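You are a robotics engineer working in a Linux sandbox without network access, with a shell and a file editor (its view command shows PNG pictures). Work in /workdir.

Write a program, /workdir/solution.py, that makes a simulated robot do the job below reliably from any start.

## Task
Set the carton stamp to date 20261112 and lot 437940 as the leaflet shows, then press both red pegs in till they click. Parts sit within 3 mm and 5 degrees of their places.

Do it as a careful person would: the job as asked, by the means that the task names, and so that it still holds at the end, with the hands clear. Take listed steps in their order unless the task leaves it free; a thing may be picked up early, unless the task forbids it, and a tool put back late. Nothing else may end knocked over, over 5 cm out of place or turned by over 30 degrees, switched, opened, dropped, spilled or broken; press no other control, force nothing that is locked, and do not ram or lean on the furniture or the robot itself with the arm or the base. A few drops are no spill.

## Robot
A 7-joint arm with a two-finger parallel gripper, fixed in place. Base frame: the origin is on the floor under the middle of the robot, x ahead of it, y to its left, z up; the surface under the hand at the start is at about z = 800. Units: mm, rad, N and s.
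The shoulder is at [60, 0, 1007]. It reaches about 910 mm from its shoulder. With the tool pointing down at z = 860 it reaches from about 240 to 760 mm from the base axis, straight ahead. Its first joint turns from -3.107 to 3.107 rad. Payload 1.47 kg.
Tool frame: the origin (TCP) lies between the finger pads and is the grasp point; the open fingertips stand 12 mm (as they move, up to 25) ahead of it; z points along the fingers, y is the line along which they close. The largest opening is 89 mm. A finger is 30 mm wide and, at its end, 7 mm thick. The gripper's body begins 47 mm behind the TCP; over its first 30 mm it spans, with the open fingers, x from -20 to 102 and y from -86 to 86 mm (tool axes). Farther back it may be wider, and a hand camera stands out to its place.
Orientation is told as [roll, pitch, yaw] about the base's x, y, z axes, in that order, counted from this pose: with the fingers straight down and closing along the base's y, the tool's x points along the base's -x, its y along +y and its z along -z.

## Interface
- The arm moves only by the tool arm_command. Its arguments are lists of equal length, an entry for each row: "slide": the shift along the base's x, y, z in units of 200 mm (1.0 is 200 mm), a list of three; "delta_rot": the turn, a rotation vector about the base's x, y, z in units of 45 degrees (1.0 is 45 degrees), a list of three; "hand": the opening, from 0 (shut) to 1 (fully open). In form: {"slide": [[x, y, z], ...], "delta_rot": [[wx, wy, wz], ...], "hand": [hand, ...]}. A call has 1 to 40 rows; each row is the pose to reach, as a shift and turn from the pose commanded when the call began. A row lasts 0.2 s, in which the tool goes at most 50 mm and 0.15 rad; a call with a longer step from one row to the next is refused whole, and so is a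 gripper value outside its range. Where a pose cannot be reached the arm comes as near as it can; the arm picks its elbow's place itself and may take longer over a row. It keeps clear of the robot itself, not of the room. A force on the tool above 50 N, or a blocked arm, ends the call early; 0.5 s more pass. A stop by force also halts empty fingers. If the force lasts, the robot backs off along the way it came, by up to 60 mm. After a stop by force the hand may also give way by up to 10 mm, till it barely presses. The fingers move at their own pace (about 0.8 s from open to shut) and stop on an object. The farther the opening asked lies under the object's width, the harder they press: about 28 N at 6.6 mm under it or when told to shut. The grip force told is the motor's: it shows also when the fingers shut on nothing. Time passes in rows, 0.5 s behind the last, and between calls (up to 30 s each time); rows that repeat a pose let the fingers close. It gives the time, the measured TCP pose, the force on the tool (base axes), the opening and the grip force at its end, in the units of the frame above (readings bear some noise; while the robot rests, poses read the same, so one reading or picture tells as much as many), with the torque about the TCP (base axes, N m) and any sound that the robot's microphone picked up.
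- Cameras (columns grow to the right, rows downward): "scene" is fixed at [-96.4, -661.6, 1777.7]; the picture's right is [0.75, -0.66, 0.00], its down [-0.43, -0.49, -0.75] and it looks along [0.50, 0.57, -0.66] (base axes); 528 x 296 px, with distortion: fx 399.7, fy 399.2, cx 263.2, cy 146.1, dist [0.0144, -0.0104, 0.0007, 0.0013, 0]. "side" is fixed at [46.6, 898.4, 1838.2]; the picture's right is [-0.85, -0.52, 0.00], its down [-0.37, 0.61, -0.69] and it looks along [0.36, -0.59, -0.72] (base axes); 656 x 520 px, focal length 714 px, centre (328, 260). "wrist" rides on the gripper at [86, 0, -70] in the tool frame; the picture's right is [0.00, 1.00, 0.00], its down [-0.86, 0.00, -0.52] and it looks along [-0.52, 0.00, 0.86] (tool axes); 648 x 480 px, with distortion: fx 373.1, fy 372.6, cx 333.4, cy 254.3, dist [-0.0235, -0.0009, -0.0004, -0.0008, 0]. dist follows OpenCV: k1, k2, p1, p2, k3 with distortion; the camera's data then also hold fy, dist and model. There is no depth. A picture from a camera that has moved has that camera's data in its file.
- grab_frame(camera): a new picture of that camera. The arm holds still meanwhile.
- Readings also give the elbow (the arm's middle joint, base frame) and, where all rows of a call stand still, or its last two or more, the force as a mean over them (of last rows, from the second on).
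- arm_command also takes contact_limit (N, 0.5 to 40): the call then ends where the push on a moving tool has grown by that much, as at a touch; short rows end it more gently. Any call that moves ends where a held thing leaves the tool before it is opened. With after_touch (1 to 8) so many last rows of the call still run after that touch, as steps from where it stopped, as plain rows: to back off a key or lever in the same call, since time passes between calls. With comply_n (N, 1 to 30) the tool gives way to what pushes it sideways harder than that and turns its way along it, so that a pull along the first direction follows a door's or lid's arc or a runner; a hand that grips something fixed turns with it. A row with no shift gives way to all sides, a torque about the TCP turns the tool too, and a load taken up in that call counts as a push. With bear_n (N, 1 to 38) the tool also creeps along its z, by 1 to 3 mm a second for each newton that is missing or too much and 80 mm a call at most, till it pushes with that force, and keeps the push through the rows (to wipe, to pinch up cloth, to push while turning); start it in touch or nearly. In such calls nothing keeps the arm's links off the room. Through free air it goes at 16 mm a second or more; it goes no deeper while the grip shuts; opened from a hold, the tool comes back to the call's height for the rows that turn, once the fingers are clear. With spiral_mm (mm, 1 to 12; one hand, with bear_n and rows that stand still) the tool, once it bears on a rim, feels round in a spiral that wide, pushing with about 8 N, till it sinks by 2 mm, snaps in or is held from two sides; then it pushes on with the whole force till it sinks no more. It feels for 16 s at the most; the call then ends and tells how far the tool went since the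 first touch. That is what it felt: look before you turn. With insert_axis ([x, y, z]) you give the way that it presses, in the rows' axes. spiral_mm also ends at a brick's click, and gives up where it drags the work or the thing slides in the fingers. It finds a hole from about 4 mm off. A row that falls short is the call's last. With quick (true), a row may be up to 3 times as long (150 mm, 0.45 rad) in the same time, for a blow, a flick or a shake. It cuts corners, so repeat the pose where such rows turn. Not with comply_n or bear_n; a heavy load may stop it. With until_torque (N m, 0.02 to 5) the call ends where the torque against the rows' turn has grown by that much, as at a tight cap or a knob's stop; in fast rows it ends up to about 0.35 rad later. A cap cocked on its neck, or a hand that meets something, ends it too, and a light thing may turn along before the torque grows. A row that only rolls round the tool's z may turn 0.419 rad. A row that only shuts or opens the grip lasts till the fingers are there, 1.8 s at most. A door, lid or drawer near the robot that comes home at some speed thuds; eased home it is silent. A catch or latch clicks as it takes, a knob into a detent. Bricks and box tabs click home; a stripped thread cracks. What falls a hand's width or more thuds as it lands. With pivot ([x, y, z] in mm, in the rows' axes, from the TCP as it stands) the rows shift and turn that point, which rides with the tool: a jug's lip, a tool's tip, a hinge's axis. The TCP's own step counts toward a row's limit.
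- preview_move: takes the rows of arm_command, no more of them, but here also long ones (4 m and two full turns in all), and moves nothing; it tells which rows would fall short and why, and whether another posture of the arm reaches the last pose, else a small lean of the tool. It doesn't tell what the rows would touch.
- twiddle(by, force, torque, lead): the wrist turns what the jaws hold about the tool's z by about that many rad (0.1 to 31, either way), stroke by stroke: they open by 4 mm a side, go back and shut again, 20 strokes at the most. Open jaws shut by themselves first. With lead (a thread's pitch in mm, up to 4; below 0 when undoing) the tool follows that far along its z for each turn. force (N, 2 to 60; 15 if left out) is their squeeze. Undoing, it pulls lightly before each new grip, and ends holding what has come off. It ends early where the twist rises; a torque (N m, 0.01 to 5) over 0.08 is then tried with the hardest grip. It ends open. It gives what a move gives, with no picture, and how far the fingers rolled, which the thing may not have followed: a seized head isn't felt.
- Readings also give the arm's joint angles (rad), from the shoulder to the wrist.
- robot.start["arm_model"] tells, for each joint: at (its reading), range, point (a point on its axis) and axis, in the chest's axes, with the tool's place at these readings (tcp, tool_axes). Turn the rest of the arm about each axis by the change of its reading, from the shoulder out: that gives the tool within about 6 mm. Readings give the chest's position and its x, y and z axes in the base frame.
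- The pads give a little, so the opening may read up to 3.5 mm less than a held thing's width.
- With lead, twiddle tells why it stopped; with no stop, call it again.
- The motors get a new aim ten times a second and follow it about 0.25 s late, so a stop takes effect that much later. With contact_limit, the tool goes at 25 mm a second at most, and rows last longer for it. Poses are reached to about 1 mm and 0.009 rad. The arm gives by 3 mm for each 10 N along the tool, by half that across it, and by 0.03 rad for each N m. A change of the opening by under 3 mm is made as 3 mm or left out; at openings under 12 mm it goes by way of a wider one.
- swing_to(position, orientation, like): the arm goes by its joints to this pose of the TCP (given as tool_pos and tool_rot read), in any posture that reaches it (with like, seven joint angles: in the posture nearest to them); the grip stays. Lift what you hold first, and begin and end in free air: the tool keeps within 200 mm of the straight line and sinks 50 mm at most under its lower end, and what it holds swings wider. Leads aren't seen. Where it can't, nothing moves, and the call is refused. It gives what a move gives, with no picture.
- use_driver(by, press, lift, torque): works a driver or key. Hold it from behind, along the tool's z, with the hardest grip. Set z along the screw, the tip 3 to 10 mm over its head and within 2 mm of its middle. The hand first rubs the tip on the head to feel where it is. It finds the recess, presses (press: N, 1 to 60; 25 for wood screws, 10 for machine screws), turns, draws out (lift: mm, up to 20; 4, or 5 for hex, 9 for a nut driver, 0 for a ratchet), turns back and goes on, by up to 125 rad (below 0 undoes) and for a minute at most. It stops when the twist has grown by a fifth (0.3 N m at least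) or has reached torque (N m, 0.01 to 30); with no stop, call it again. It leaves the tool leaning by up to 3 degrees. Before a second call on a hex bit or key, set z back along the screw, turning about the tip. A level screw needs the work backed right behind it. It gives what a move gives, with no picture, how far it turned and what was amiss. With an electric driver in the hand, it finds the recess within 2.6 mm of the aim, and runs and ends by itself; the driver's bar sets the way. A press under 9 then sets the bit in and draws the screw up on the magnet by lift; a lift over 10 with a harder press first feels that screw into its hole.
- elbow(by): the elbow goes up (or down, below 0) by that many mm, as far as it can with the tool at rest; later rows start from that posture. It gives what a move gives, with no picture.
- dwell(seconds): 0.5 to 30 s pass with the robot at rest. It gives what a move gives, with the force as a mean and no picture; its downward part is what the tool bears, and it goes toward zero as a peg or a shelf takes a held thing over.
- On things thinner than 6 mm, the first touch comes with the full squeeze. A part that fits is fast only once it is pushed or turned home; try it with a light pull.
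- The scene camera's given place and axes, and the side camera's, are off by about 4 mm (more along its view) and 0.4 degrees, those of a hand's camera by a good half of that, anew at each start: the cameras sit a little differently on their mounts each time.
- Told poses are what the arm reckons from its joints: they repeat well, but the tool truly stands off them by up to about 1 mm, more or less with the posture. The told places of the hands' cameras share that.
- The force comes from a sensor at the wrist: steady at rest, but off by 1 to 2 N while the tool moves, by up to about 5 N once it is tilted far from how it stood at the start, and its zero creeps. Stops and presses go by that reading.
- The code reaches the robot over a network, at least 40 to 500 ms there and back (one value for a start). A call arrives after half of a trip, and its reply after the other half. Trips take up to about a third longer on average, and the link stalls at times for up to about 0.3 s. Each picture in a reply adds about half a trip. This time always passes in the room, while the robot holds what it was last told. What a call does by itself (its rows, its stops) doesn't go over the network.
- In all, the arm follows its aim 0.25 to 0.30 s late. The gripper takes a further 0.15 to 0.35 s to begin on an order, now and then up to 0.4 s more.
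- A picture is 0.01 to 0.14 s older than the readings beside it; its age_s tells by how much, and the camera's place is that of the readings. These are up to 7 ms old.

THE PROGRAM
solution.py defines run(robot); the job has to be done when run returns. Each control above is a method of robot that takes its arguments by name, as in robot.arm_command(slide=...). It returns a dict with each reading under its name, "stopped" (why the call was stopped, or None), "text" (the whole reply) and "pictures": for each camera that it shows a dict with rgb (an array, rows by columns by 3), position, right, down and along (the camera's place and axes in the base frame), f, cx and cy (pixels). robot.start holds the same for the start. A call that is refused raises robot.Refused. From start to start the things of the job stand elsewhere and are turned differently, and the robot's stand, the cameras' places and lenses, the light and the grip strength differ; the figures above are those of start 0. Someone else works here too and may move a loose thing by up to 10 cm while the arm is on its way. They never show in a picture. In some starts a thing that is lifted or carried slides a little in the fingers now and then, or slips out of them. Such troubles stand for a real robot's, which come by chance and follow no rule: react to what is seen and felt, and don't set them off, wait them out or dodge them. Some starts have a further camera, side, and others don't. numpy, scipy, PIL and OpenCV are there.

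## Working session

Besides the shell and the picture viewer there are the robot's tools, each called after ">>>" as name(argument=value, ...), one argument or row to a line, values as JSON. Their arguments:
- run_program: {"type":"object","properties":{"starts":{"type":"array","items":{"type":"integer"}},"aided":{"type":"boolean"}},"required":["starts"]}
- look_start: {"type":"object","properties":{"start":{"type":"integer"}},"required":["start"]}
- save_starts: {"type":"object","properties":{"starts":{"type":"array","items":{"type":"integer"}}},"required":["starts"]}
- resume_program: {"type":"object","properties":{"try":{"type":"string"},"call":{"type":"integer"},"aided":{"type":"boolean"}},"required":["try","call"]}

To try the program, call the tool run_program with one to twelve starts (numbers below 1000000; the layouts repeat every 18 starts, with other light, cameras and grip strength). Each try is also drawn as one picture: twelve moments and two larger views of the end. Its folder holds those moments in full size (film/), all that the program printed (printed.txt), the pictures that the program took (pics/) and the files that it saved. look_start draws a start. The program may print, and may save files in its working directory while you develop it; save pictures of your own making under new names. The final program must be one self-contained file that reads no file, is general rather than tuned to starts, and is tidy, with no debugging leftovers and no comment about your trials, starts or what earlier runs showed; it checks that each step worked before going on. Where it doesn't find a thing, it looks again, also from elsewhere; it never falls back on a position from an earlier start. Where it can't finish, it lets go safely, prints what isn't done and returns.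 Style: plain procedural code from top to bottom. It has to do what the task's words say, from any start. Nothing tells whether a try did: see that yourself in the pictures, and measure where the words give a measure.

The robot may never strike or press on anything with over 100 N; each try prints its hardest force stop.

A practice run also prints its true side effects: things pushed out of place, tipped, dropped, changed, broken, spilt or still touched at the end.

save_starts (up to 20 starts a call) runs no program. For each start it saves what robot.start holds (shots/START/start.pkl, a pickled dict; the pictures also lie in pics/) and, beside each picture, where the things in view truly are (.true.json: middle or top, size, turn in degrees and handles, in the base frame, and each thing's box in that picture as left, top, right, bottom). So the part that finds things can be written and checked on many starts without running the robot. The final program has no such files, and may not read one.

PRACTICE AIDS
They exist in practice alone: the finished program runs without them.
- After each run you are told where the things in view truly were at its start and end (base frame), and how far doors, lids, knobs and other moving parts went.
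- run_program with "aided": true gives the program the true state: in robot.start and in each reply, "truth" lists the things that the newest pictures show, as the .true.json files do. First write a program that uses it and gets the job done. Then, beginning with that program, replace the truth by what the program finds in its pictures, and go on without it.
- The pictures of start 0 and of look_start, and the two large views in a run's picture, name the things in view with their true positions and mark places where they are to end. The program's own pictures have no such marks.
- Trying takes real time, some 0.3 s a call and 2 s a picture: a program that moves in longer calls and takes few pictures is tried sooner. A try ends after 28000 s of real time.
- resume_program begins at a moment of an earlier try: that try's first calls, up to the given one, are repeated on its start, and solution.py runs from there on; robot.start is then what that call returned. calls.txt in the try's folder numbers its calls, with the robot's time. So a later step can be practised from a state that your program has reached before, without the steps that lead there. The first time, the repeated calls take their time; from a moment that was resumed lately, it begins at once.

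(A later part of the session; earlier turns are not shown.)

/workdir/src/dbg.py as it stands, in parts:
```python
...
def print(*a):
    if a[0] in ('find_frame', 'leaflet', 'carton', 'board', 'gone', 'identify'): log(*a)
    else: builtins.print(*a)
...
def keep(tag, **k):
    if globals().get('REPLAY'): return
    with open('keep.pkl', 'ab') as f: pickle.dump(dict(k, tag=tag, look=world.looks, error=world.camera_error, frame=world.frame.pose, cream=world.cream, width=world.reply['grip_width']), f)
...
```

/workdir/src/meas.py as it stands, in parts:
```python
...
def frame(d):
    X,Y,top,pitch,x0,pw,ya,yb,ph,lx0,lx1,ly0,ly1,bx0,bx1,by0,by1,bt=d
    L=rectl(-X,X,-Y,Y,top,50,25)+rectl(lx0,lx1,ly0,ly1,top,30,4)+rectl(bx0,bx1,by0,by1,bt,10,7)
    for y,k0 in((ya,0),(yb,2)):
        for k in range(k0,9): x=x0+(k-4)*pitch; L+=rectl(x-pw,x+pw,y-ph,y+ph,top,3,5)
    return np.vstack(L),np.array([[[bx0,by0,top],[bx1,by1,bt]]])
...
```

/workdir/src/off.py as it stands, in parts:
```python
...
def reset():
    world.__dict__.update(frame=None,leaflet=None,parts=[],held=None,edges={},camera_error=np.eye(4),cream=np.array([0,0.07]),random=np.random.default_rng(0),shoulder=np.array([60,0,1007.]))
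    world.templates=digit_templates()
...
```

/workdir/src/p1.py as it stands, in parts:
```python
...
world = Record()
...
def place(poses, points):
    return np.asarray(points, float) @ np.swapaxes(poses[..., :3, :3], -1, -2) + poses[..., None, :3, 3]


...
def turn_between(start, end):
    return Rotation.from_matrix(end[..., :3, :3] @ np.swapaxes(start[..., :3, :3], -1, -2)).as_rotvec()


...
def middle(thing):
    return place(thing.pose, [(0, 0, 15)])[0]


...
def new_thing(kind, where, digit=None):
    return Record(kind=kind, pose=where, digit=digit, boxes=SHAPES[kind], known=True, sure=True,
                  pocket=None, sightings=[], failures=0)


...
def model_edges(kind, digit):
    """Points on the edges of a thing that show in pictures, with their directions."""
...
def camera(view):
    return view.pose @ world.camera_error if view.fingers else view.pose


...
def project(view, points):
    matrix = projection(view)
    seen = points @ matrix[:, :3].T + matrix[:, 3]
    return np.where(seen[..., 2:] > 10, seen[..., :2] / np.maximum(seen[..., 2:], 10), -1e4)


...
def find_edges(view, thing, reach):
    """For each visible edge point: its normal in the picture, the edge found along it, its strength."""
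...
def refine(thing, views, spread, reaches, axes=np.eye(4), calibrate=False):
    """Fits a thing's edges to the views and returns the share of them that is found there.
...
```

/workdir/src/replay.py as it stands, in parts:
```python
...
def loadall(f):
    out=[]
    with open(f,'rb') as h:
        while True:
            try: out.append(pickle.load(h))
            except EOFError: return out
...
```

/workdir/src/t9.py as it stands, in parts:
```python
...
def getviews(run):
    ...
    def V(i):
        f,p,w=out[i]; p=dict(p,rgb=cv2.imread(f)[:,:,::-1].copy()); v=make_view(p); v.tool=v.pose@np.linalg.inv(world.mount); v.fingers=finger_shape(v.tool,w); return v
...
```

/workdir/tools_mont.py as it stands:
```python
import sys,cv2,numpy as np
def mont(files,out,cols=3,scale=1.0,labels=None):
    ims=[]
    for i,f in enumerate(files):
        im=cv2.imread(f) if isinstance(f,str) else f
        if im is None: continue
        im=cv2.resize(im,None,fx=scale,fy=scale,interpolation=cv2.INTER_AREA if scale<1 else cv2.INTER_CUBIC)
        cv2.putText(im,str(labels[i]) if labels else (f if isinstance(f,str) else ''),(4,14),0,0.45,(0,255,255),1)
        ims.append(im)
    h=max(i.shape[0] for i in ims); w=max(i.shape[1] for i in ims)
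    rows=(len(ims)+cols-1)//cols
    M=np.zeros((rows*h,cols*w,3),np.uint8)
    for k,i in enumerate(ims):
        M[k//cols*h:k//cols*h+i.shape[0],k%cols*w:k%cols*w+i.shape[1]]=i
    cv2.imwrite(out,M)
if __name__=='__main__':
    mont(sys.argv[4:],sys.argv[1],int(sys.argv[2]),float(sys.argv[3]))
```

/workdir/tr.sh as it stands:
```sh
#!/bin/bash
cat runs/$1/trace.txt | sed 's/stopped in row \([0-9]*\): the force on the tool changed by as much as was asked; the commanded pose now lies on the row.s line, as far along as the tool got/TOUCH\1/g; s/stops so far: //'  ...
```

View /workdir/view/a.png

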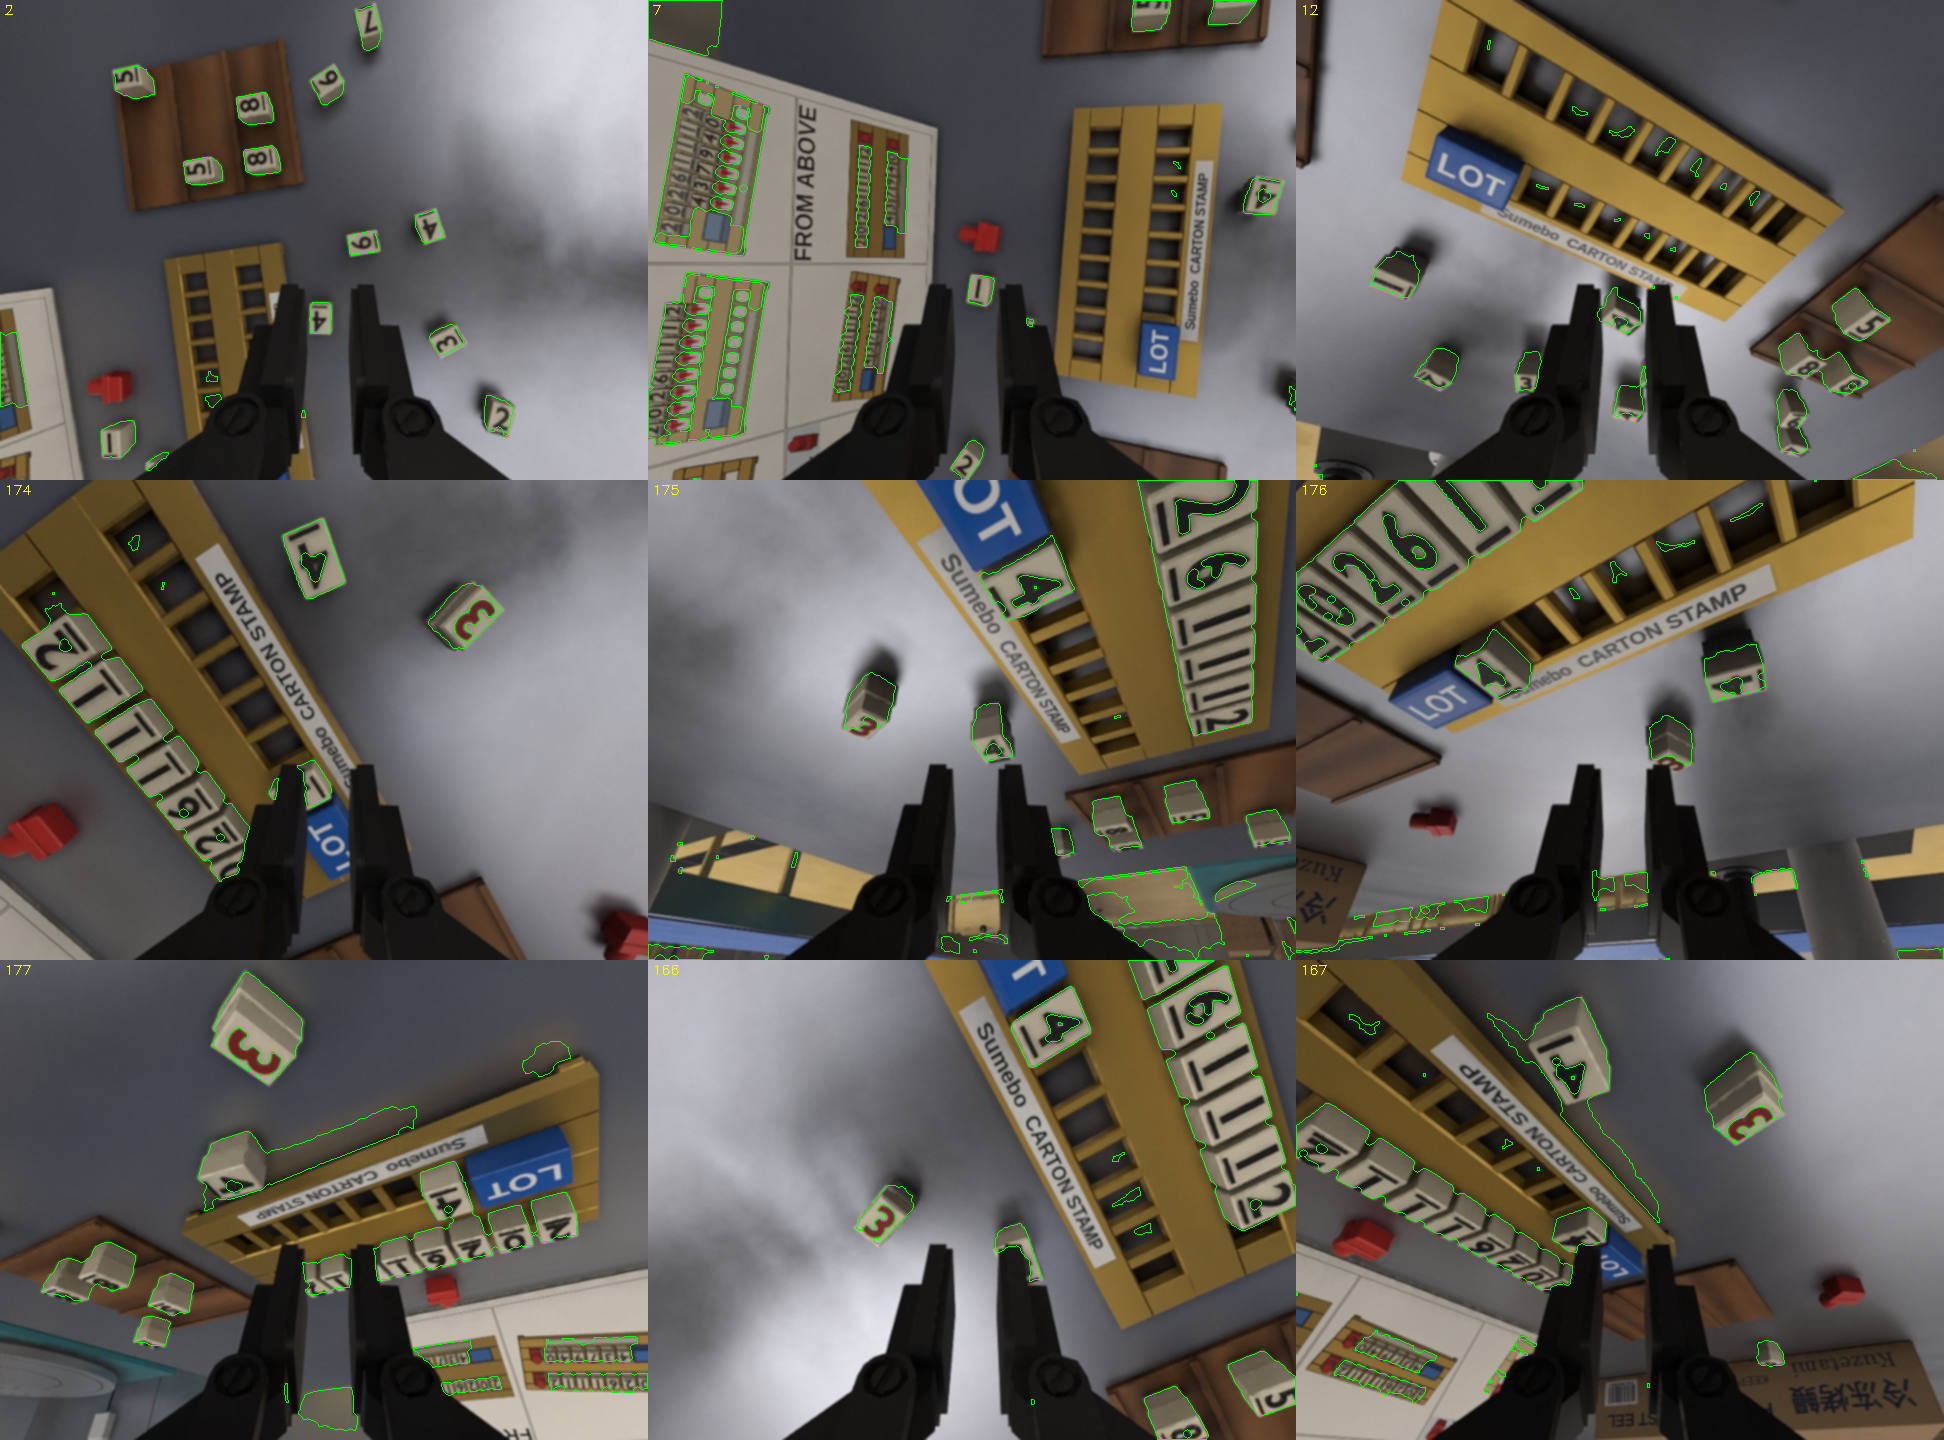

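```bash
cd /workdir
cat > src/t10.py <<'EOF'
import sys; sys.argv=sys.argv[:1]+sys.argv[1:]; args=sys.argv[1:]; sys.argv=sys.argv[:1]
exec(open('/workdir/src/t9.py').read())
ims=[];lab=[]
for run in args:
    reset(); V,K=getviews(run); A=None
    for k in K:
        if k['tag']=='A': A=k; va=V(k['look']); continue
        vb=V(k['look'])
        face=project(va,place(A['part'],[(0,0,29.5)]))[0].round().astype(int)
        T=va.rgb[face[1]-18:face[1]+18,face[0]-34:face[0]+34,1].astype(np.float32); S=vb.rgb[face[1]-48:face[1]+48,face[0]-44:face[0]+44,1].astype(np.float32)
        r=cv2.matchTemplate(S,T,cv2.TM_CCOEFF_NORMED); y,x=np.unravel_index(r.argmax(),r.shape)
        print(run,k['look'],A['digit'],x-10,y-30,r.max().round(2),end=' | ')
        if abs(y-30)>1 or r.max()<0.6:
            for v in (va,vb): ims.append(np.ascontiguousarray(v.rgb[face[1]-100:face[1]+50,face[0]-75:face[0]+75,::-1])); lab.append(f"{run[-1]} {k['look']}")
    print()
mont(ims[:24],'view/a.png',6,2,lab)
EOF
python3 src/t10.py 010_start0 010_start1 010_start2 010_start3
```

```text
010_start0 16 2 0 1 0.87 | 010_start0 20 0 0 -1 0.84 | 010_start0 24 2 0 1 0.96 | 010_start0 28 6 0 0 1.0 | 010_start0 32 1 1 1 0.86 | 010_start0 59 1 0 1 0.91 | 010_start0 113 1 -1 0 0.94 | 010_start0 117 2 0 0 0.97 | 010_start0 142 4 0 0 0.96 | 
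010_start1 16 2 0 1 0.89 | 010_start1 20 0 0 0 0.99 | 010_start1 25 2 1 1 0.88 | 010_start1 29 6 0 0 0.86 | 010_start1 33 1 -1 0 0.89 | 010_start1 37 1 0 0 0.95 | 010_start1 134 1 0 0 0.91 | 010_start1 231 2 0 0 0.94 | 010_start1 235 4 0 1 0.87 | 
010_start2 21 2 0 -1 0.86 | 010_start2 36 0 0 -1 0.77 | 010_start2 51 0 0 -1 0.77 | 010_start2 67 0 0 0 0.99 | 010_start2 71 2 0 -1 0.8 | 010_start2 75 6 0 -1 0.91 | 010_start2 79 1 1 -1 0.45 | 010_start2 82 1 0 5 0.9 | 010_start2 85 1 -10 -30 0.18 | 010_start2 88 1 0 0 0.99 | 010_start2 92 1 0 0 0.99 | 010_start2 217 1 0 0 1.0 | 010_start2 241 None -3 0 0.96 | 010_start2 280 4 1 1 0.6 | 010_start2 291 None 5 15 0.43 | 
010_start3 17 2 0 -1 0.4 | 010_start3 21 0 0 0 0.96 | 010_start3 24 0 0 0 0.85 | 010_start3 32 0 0 0 0.99 | 010_start3 292 2 0 0 0.99 | 010_start3 296 6 0 0 0.79 | 010_start3 310 1 0 0 0.98 | 010_start3 379 1 0 0 0.92 | 010_start3 419 1 0 0 0.97 | 010_start3 468 2 0 0 0.96 | 010_start3 472 4 0 0 0.91 | 010_start3 476 3 0 0 0.97 | 010_start3 480 7 1 0 0.88 | 010_start3 484 9 0 0 1.0 | 010_start3 488 4 0 0 0.85 | 
```

View /workdir/view/a.png

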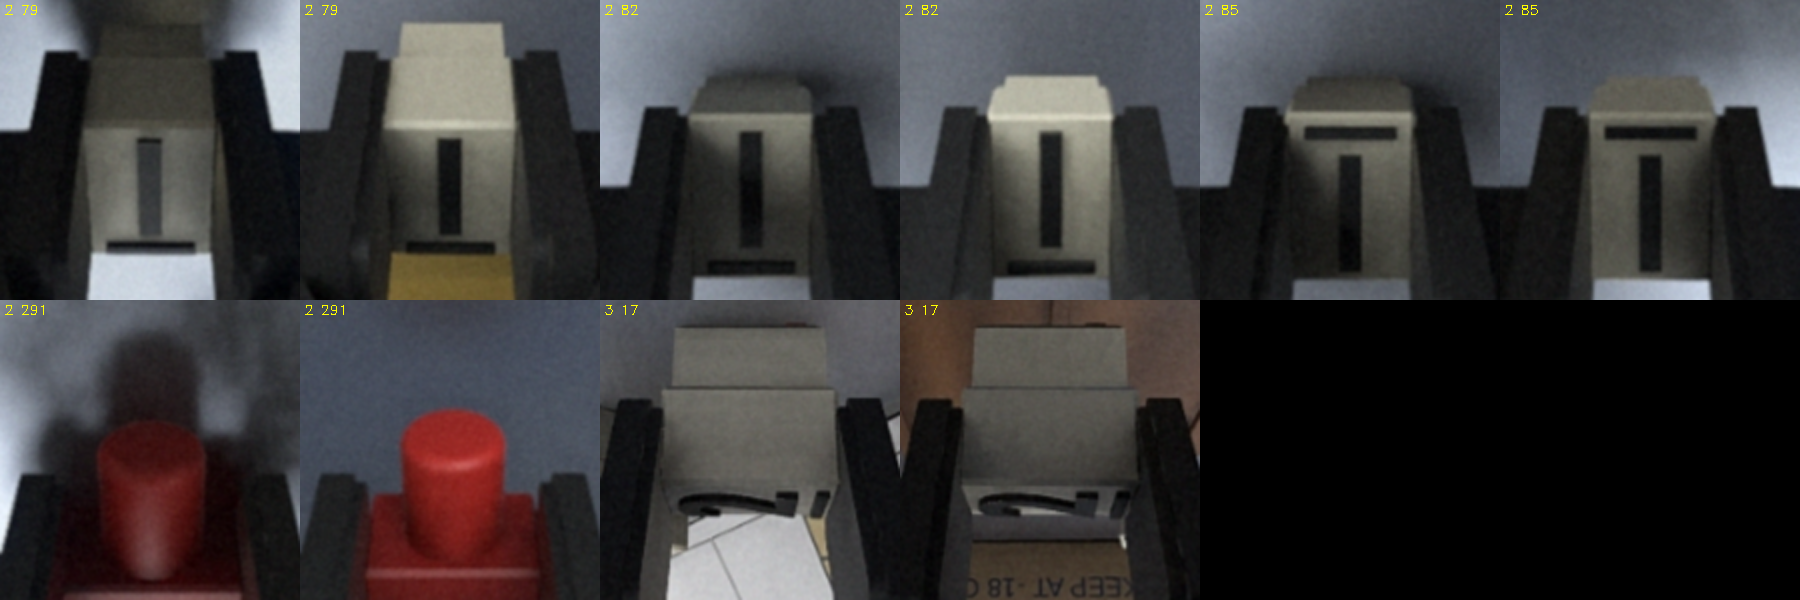

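```bash
cd /workdir && cat > src/t11.py <<'EOF'
import sys; args=sys.argv[1:]; sys.argv=sys.argv[:1]
exec(open('/workdir/src/t9.py').read())
from collections import defaultdict
for run in args:
    reset(); V,K=getviews(run); R_=defaultdict(list); fits=[]
    for k in K:
        if k['tag']!='B' or not k['digit'] or k['width']<25: continue
        v=V(k['look']); b=new_thing('block',k['part'],k['digit']); world.parts=[b]; world.frame.pose=k['frame']
        p0=b.pose
        s=refine(b,[v],(1.5,0.7,3,0.015,0.06,0.015),(5,3,2,1.5),v.tool); ch=np.linalg.inv(v.tool); fits.append(np.r_[place(ch,[middle(b)])[0]-place(ch@p0,[(0,0,15)])[0],np.degrees(turn_between(ch@p0,ch@b.pose))[1],s])
        b.pose=p0
        P,n,t,st=find_edges(v,b,3); E=model_edges('block',k['digit'])
        for p,nn,tt,ss in zip(P,n,t,st):
            if ss<0.3: continue
            e=E[(abs(E[:,:3]-p).sum(1)<1e-6).argmax()]
            px=project(v,place(b.pose,[p]))[0]; res=tt-nn@px
            camside=np.sign(place(np.linalg.inv(b.pose),[camera(v)[:3,3]])[0][0])
            if p[2]>29.3:
                if abs(e[3])>0.9: key=('glyph_y',round(p[1]/4)*4); d=np.array([0,1,0])
                elif abs(e[4])>0.9: key=('glyph_x',); d=np.array([camside,0,0])
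                else: continue
            elif abs(e[5])>0.9: key=('vert',abs(p[1]),np.sign(p[0])*camside); d=np.array([0,np.sign(p[1]),0])
            elif abs(e[3])>0.9: key=('end',p[2]); d=np.array([0,np.sign(p[1]),0])
            else: key=('side',p[2],np.sign(p[0])*camside); d=np.array([camside,0,0])
            g=nn@(project(v,place(b.pose,[p+d]))[0]-px); R_[key].append(res/g)
    print(run,'fit',np.median(fits,0).round(2),np.std(fits,0).round(2))
    print('  '.join(f"{tuple(x if isinstance(x,str) else float(x) for x in k)}:{np.median(r):.2f}({len(r)})" for k,r in sorted(R_.items()) if len(r)>8))
EOF
python3 src/t11.py 010_start0 010_start1 010_start2 010_start3
```

```text
010_start0 fit [-1.14 -0.03  1.4  -0.57  0.6 ] [0.61 0.16 0.57 1.63 0.06]
('end', 28.8):-0.60(79)  ('glyph_x',):-0.08(103)  ('glyph_y', -12.0):0.01(66)  ('glyph_y', -8.0):-0.02(20)  ('glyph_y', 12.0):-0.14(15)  ('side', 1.5, 1.0):-0.44(51)  ('side', 28.8, -1.0):0.04(69)  ('side', 28.8, 1.0):0.27(56)  ('vert', 12.55, 1.0):-0.06(46)  ('vert', 14.0, 1.0):-0.31(62)
010_start1 fit [-0.46  0.06  0.46 -0.11  0.64] [0.75 0.06 0.55 1.61 0.09]
('end', 28.8):-0.65(27)  ('glyph_x',):-0.01(108)  ('glyph_y', -12.0):0.03(90)  ('glyph_y', -8.0):-0.06(20)  ('glyph_y', 12.0):-0.14(14)  ('side', 1.5, 1.0):-0.24(49)  ('side', 13.0, 1.0):-0.39(21)  ('side', 28.8, -1.0):0.13(70)  ('side', 28.8, 1.0):0.03(59)  ('vert', 12.55, 1.0):0.06(42)  ('vert', 14.0, 1.0):-0.06(44)
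010_start2 fit [-1.28  0.17  1.27  0.7   0.63] [0.24 0.3  0.22 1.44 0.07]
('end', 28.8):-0.74(42)  ('glyph_x',):0.00(102)  ('glyph_y', -12.0):0.02(78)  ('glyph_y', -8.0):-0.09(14)  ('glyph_y', 12.0):-0.06(13)  ('side', 1.5, 1.0):-0.38(56)  ('side', 28.8, -1.0):0.30(59)  ('side', 28.8, 1.0):-0.05(38)  ('vert', 12.55, 1.0):-0.11(48)  ('vert', 14.0, 1.0):-0.40(34)
010_start3 fit [-0.72  0.09  0.77 -0.44  0.65] [0.55 0.17 0.73 0.6  0.08]
('end', 28.8):-0.47(93)  ('glyph_x',):-0.09(183)  ('glyph_y', -12.0):0.03(141)  ('glyph_y', -8.0):-0.15(27)  ('glyph_y', -4.0):-0.00(12)  ('glyph_y', 0.0):-0.11(12)  ('glyph_y', 12.0):0.14(29)  ('side', 1.5, 1.0):-0.17(105)  ('side', 13.0, 1.0):-0.57(54)  ('side', 28.8, -1.0):0.08(119)  ('side', 28.8, 1.0):0.19(104)  ('vert', 12.55, 1.0):-0.01(86)  ('vert', 14.0, 1.0):-0.30(85)
```

```bash
cd /workdir && cat > rp.py <<'EOF'
import sys,numpy as np
from src.replay import loadall
L=loadall(f'/workdir/runs/{sys.argv[1]}/replies.pkl')[1:]; t0,t1=map(float,sys.argv[2:4]); n=0
for i,(name,k,r) in enumerate(L):
    n+=name=='grab_frame'
    if t0<=r.get('clock',-1)<=t1:
        s=f"rows {len(k['slide'])} last {(np.array(k['slide'][-1])*200).round(1)} {({a:b for a,b in k.items() if a not in('slide','delta_rot','hand')})}" if name=='arm_command' else np.round(k['position']) if name=='swing_to' else f'L{n}'
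        print(i+1,r['clock'],name[:5],s,r.get('tool_pos'),np.degrees(r.get('tool_rot',[0]*3)).round(),'F',r.get('force'),'w',r.get('grip_width'),'el',r.get('elbow'),(r.get('stopped') or '')[:60])
EOF
python3 rp.py 010_start1 750 767;  ./tr.sh 010_start3 170 | grep -v "gone block None\|frame 0\.\| grip 0\|identify\|changed\|gone block 1" | head -90
```

```text
469 750.3 swing [735. 335. 971.] [735.4, 335.0, 970.7] [ -0. -23.   0.] F [-0.6, -0.3, 0.2] w 36.0 el [277.0, 117.0, 1173.1] 
471 753.6 swing [754. 316. 903.] [753.9, 315.4, 903.0] [  30.   19. -108.] F [-0.6, -0.3, 0.4] w 36.0 el [271.0, 100.1, 1190.9] 
473 757.0 arm_c rows 1 last [ 0.   0.  26.1] {} [754.4, 315.3, 926.7] [  30.   19. -108.] F [-0.4, -0.1, -0.3] w 36.0 el [267.0, 96.9, 1197.9] 
474 758.6 swing [807. 330. 929.] [806.7, 330.0, 928.2] [  -1.   31. -166.] F [-0.8, -0.3, 0.2] w 36.0 el [309.0, 117.1, 1120.9] 
475 759.4 arm_c rows 1 last [  9.3   3.7 -34.1] {} [817.0, 333.1, 900.4] [  -0.   31. -166.] F [-0.5, -0.5, 2.0] w 36.0 el [318.0, 120.1, 1094.0] 
476 761.6 arm_c rows 1 last [-9.2 -4.  28.7] {} [807.3, 329.2, 922.1] [  -0.   31. -166.] F [-0.7, -0.2, 0.5] w 36.0 el [309.0, 117.0, 1120.1] 
477 763.3 arm_c rows 1 last [ 0.  0. 32.] {} [806.6, 329.3, 953.3] [  -0.   31. -166.] F [-0.5, -0.2, 0.5] w 36.0 el [308.1, 116.1, 1122.9] 
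478 764.9 swing [807. 330. 954.] [807.0, 330.1, 954.5] [  -0.   31. -166.] F [-0.7, -0.3, 0.3] w 36.0 el [308.8, 116.9, 1122.0] 
479 766.1 arm_c rows 2 last [  9.    3.6 -60.4] {} [815.8, 333.3, 893.4] [  -0.   31. -166.] F [-0.6, -0.2, 0.4] w 36.0 el [318.0, 120.9, 1093.1] 
0s L0 find_frame [636. 110.] 3.22 2
22s L9 find_frame [634. 116.] 6.86 9
22s L9 leaflet [827.  11.] 3.91
22s L9 carton [648. 601.] 1.99
22s L9 board [630. 339.] 4.92
22s L9 board [ 674. -192.] 4.73
38s L13 frame [637.7 115.5] 0.73 [-1.8  0.2 -0.8] [0.01 0.05]
38s L13 parts 7 1 4 2 0 2 0 6 5? 1 4 5 9 2 8 8 1 3 peg? peg? block? block? block? block? block?
47s L15 take 2 0.71 [ 0.3 -0.4  0. ] z 800.4 lean 32 open 41
52s L16 gripped 0.56 [-1.4  0.9  0.8] [-0.2 -0.1  0.1] [-0.4 -0.3  0.4] 28.1
66s L17 in (30.5, 0) [-0.2  0.2 18.6] [-0.8  0.5 10.4] [0.3, 0.1, 0.4] lean 30 ["TOUCH7"]
84s L17 spiral [-0.7 -2.5 -0.1] [-1.6, -2.4, 11.7] ['mean force: [-0.05, 0.56, 7.29]', 'the tool went since the first touch: [-2.8, -0.9, -0.5]']
89s L18 sits 0.83 [-0.3 -0.1  0.3] 1.5
92s L19 take 0 0.76 [-0.   0.1  0. ] z 800.4 lean 31 open 41
99s L20 gripped 0.7 [-0.3  0.9 -0.2] [0.5 0.4 0.5] [ 0.1 -0.4  0.2] 28.1
109s L21 down [ 0.3 -0.   0.1] [-0.4, -0.2, 0.9] lean 30 0
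115s L22 take 0 0.8 [-0.1  0.1  0. ] z 800.9 lean 10 open 41
122s L23 gripped 0.51 [0.8 0.7 0.1] [-0.1 -0.6  0.3] [-0.4  0.2  0.4] 28.1
123s L23 no insertion
132s L24 down [0.4 0.2 0.4] [-0.1, -0.4, 0.5] lean 10 0
153s L30 take 0 0.76 [ 0.4 -0.2  0. ] z 800.7 lean 2 open 41
160s L31 gripped 0.54 [0.  0.8 0. ] [-0.1  0.5  0.3] [ 0.1 -0.   0.1] 28.1
169s L32 in (30.5, 1) [ 0.8  0.6 18.1] [0.  1.1 1.2] [1.5, -1.1, 3.6] lean 0 []
173s L33 sits 0.82 [-0.1  0.2 -0.7] 0.5
455s L116 not identified block [642. 204. 815.]
1056s L290 take 2 0.73 [ 0.2 -0.1  0. ] z 800.4 lean 1 open 41
1063s L291 gripped 0.54 [-0.3  0.7  0. ] [-0.1  0.  -0.5] [-0.3  0.1  0.3] 28.1
1072s L292 in (30.5, 2) [ 0.1 -0.1 18.7] [0.8 0.1 0.2] [-1.0, -2.5, 4.5] lean 0 []
1076s L293 sits 0.82 [ 0.3  0.2 -0.1] 0.4
1079s L294 take 6 0.74 [ 0.2 -0.   0. ] z 800.3 lean 2 open 41
1085s L295 gripped 0.52 [-0.3  0.8  0. ] [ 0.   0.5 -0.2] [-0.  -0.1  0.1] 28.1
1099s L296 in (30.5, 3) [-0.1  0.4 18. ] [-0.9 -0.4 -0.3] [-0.1, 2.4, 1.6] lean 0 []
1102s L297 sits 0.84 [-0.9  0.2 -0.6] 1.4
1105s L298 gone block 4 [513.  -0. 818.] [0.28]
1140s L308 take 1 0.73 [-0.1 -0.4  0. ] z 800.0 lean 10 open 41
1146s L309 gripped 0.35 [-0.2  0.1 -0. ] [-0.1  0.4 -0.8] [ 0.1 -0.2  0.2] 28.1
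1153s L310 in (30.5, 4) [-0.3  0.1 17.8] [1.  0.5 9.6] [-0.7, -0.3, 1.0] lean 10 ["TOUCH7"]
1158s L310 spiral [ 1.   0.3 -0.4] [0.1, -0.7, 1.0] ['mean force: [-1.86, -1.58, 6.5]', 'the tool went since the first touch: [-0.5, 0.0, -10.2]', 'stopped in row 2: it s
1160s L311 sits 0.81 [0.3 0.7 0.2] 0.6
1172s L315 not identified block [ 675. -153.  815.]
1199s L323 not identified block [646. 130. 815.]
1238s L335 not identified block [639. 197. 815.]
1264s L343 not identified block [638. 191. 815.]
1290s L351 not identified block [638. 145. 815.]
1317s L359 not identified block [641. 128. 815.]
1345s L367 not identified block [643. 128. 815.]
1374s L376 not identified block [ 686. -195.  815.]
1378s L377 take 1 0.79 [-0.4  0.1  0. ] z 800.8 lean 1 open 41
1385s L378 gripped 0.44 [-0.3 -0.1  0. ] [ 0.4 -0.1  0.3] [-0.3  0.2  0.3] 28.1
1395s L379 in (30.5, 5) [-0.1 -0.6 17.9] [-1.1  1.   0.3] [-0.6, 2.6, 3.5] lean 0 []
1399s L380 sits 0.8 [-0.6  0.3 -0.3] 0.8
1425s L388 not identified block [646. 130. 815.]
1453s L396 not identified block [642. 128. 815.]
1492s L408 not identified block [639. 198. 815.]
1520s L416 not identified block [645. 107. 815.]
1523s L417 take 1 0.85 [-0. -0.  0.] z 800.0 lean 1 open 41
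1528s L418 gripped 0.53 [-0.3  0.7  0. ] [ 0.1 -0.4  0.5] [-0.3  0.1  0.3] 28.1
1535s L419 in (30.5, 6) [-0.3 -0.1 18.3] [0.8 0.7 9. ] [-0.5, -0.2, 0.2] lean 0 ["TOUCH7"]
1543s L419 spiral [ 1.1 -0.8 -0.3] [-0.4, -0.3, 0.6] ['mean force: [-0.31, -0.92, 7.34]', 'the tool went since the first touch: [-1.5, -0.6, 0.3]', 'stopped in row 2: it 
1546s L420 sits 0.83 [0.5 0.6 0.2] 0.4
1702s L466 take 2 0.74 [ 0.  -0.4  0. ] z 800.7 lean 1 open 41
1708s L467 gripped 0.51 [0.3 0.8 0. ] [ 0.2  0.5 -0.2] [-0.2 -0.4  0.4] 28.1
1718s L468 in (30.5, 7) [-0.1  0.1 18.1] [0.5 0.3 0.8] [-0.7, -0.4, 4.3] lean 1 []
1722s L469 sits 0.8 [-0.5 -0.1 -0.5] 1.4
1726s L470 take 4 0.92 [ 0.  -0.1  0. ] z 799.0 lean 1 open 41
1731s L471 gripped 0.59 [-0.5  0.8 -0. ] [-0.6 -0.3 -0.3] [-0.2 -0.1  0. ] 28.1
1742s L472 in (-25.5, 2) [-0.3 -0.1 17.9] [-1.6  0.1 -1. ] [2.1, 2.7, 1.4] lean 0 []
1744s L473 sits 0.81 [-0.8 -0.2 -0.5] 1.5
1747s L474 take 3 0.89 [-0.2  0.   0. ] z 799.7 lean 1 open 41
1753s L475 gripped 0.6 [-1.   0.7 -0. ] [ 0.6 -0.2  0.5] [-0.3 -0.1 -0.1] 28.1
1762s L476 in (-25.5, 3) [ 0.  -0.4 16.9] [-1.1  0.4 -1. ] [-0.5, 2.8, 1.2] lean 0 []
1764s L477 sits 0.85 [-0.6  0.3 -0.4] 1.2
1767s L478 take 7 0.72 [-0.6  0.   0. ] z 798.9 lean 0 open 41
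1772s L479 gripped 0.52 [-0.2  0.7 -0. ] [0.6 0.5 0.2] [-0.2  0.1  0. ] 28.1
1785s L480 in (-25.5, 4) [-0.1 -0.5 18.6] [ 0.7 -0.   8.5] [0.4, -1.8, -0.2] lean 0 ["TOUCH7"]
1803s L480 spiral [ 1.6 -1.3 -1.3] [3.2, -0.6, 11.2] ['mean force: [0.87, -0.6, 7.81]', 'the tool went since the first touch: [-1.9, -0.9, 0.2]']
1808s L480 SHORT None [-4.6 -0.8 -3.1] [0.1, 0.4, 0.1] [-0.164, 0.367, 0.398, 1.82, -0.157, 0.972, -1.323]
1808s L481 sits 0.82 [0.5 0.3 0.2] 0.7
1810s L482 take 9 0.74 [ 0.5 -0.   0. ] z 799.3 lean 2 open 41
1816s L483 gripped 0.55 [-0.4  0.7 -0. ] [0.1 0.2 0.2] [ 0.1 -0.5 -0.3] 28.1
1825s L484 in (-25.5, 5) [-0.1 -1.  18.1] [ 0.9  0.4 -0.7] [0.1, 0.2, 1.4] lean 1 []
1828s L485 sits 0.79 [0.2 0.4 0.4] 0.7
1831s L486 take 4 0.86 [-0.1 -0.2  0. ] z 805.4 lean 1 open 41
1838s L487 gripped 0.68 [-0.7  0.9  0. ] [-0.2  0.1  0.3] [-0.3 -0.2  0.2] 28.1
1849s L488 in (-25.5, 6) [ 0.3 -0.1 17.1] [-0.6 -0.1 -1. ] [0.4, 1.0, 0.3] lean 0 []
1851s L489 sits 0.76 [-0.   0.2 -0.7] 0.5
2008s L534 not identified block [643. 148. 815.]
2398s L643 not identified block [589. 130. 816.]
2412s L647 not identified block [643. 131. 815.]
2423s L651 not identified block [590. 106. 815.]
```

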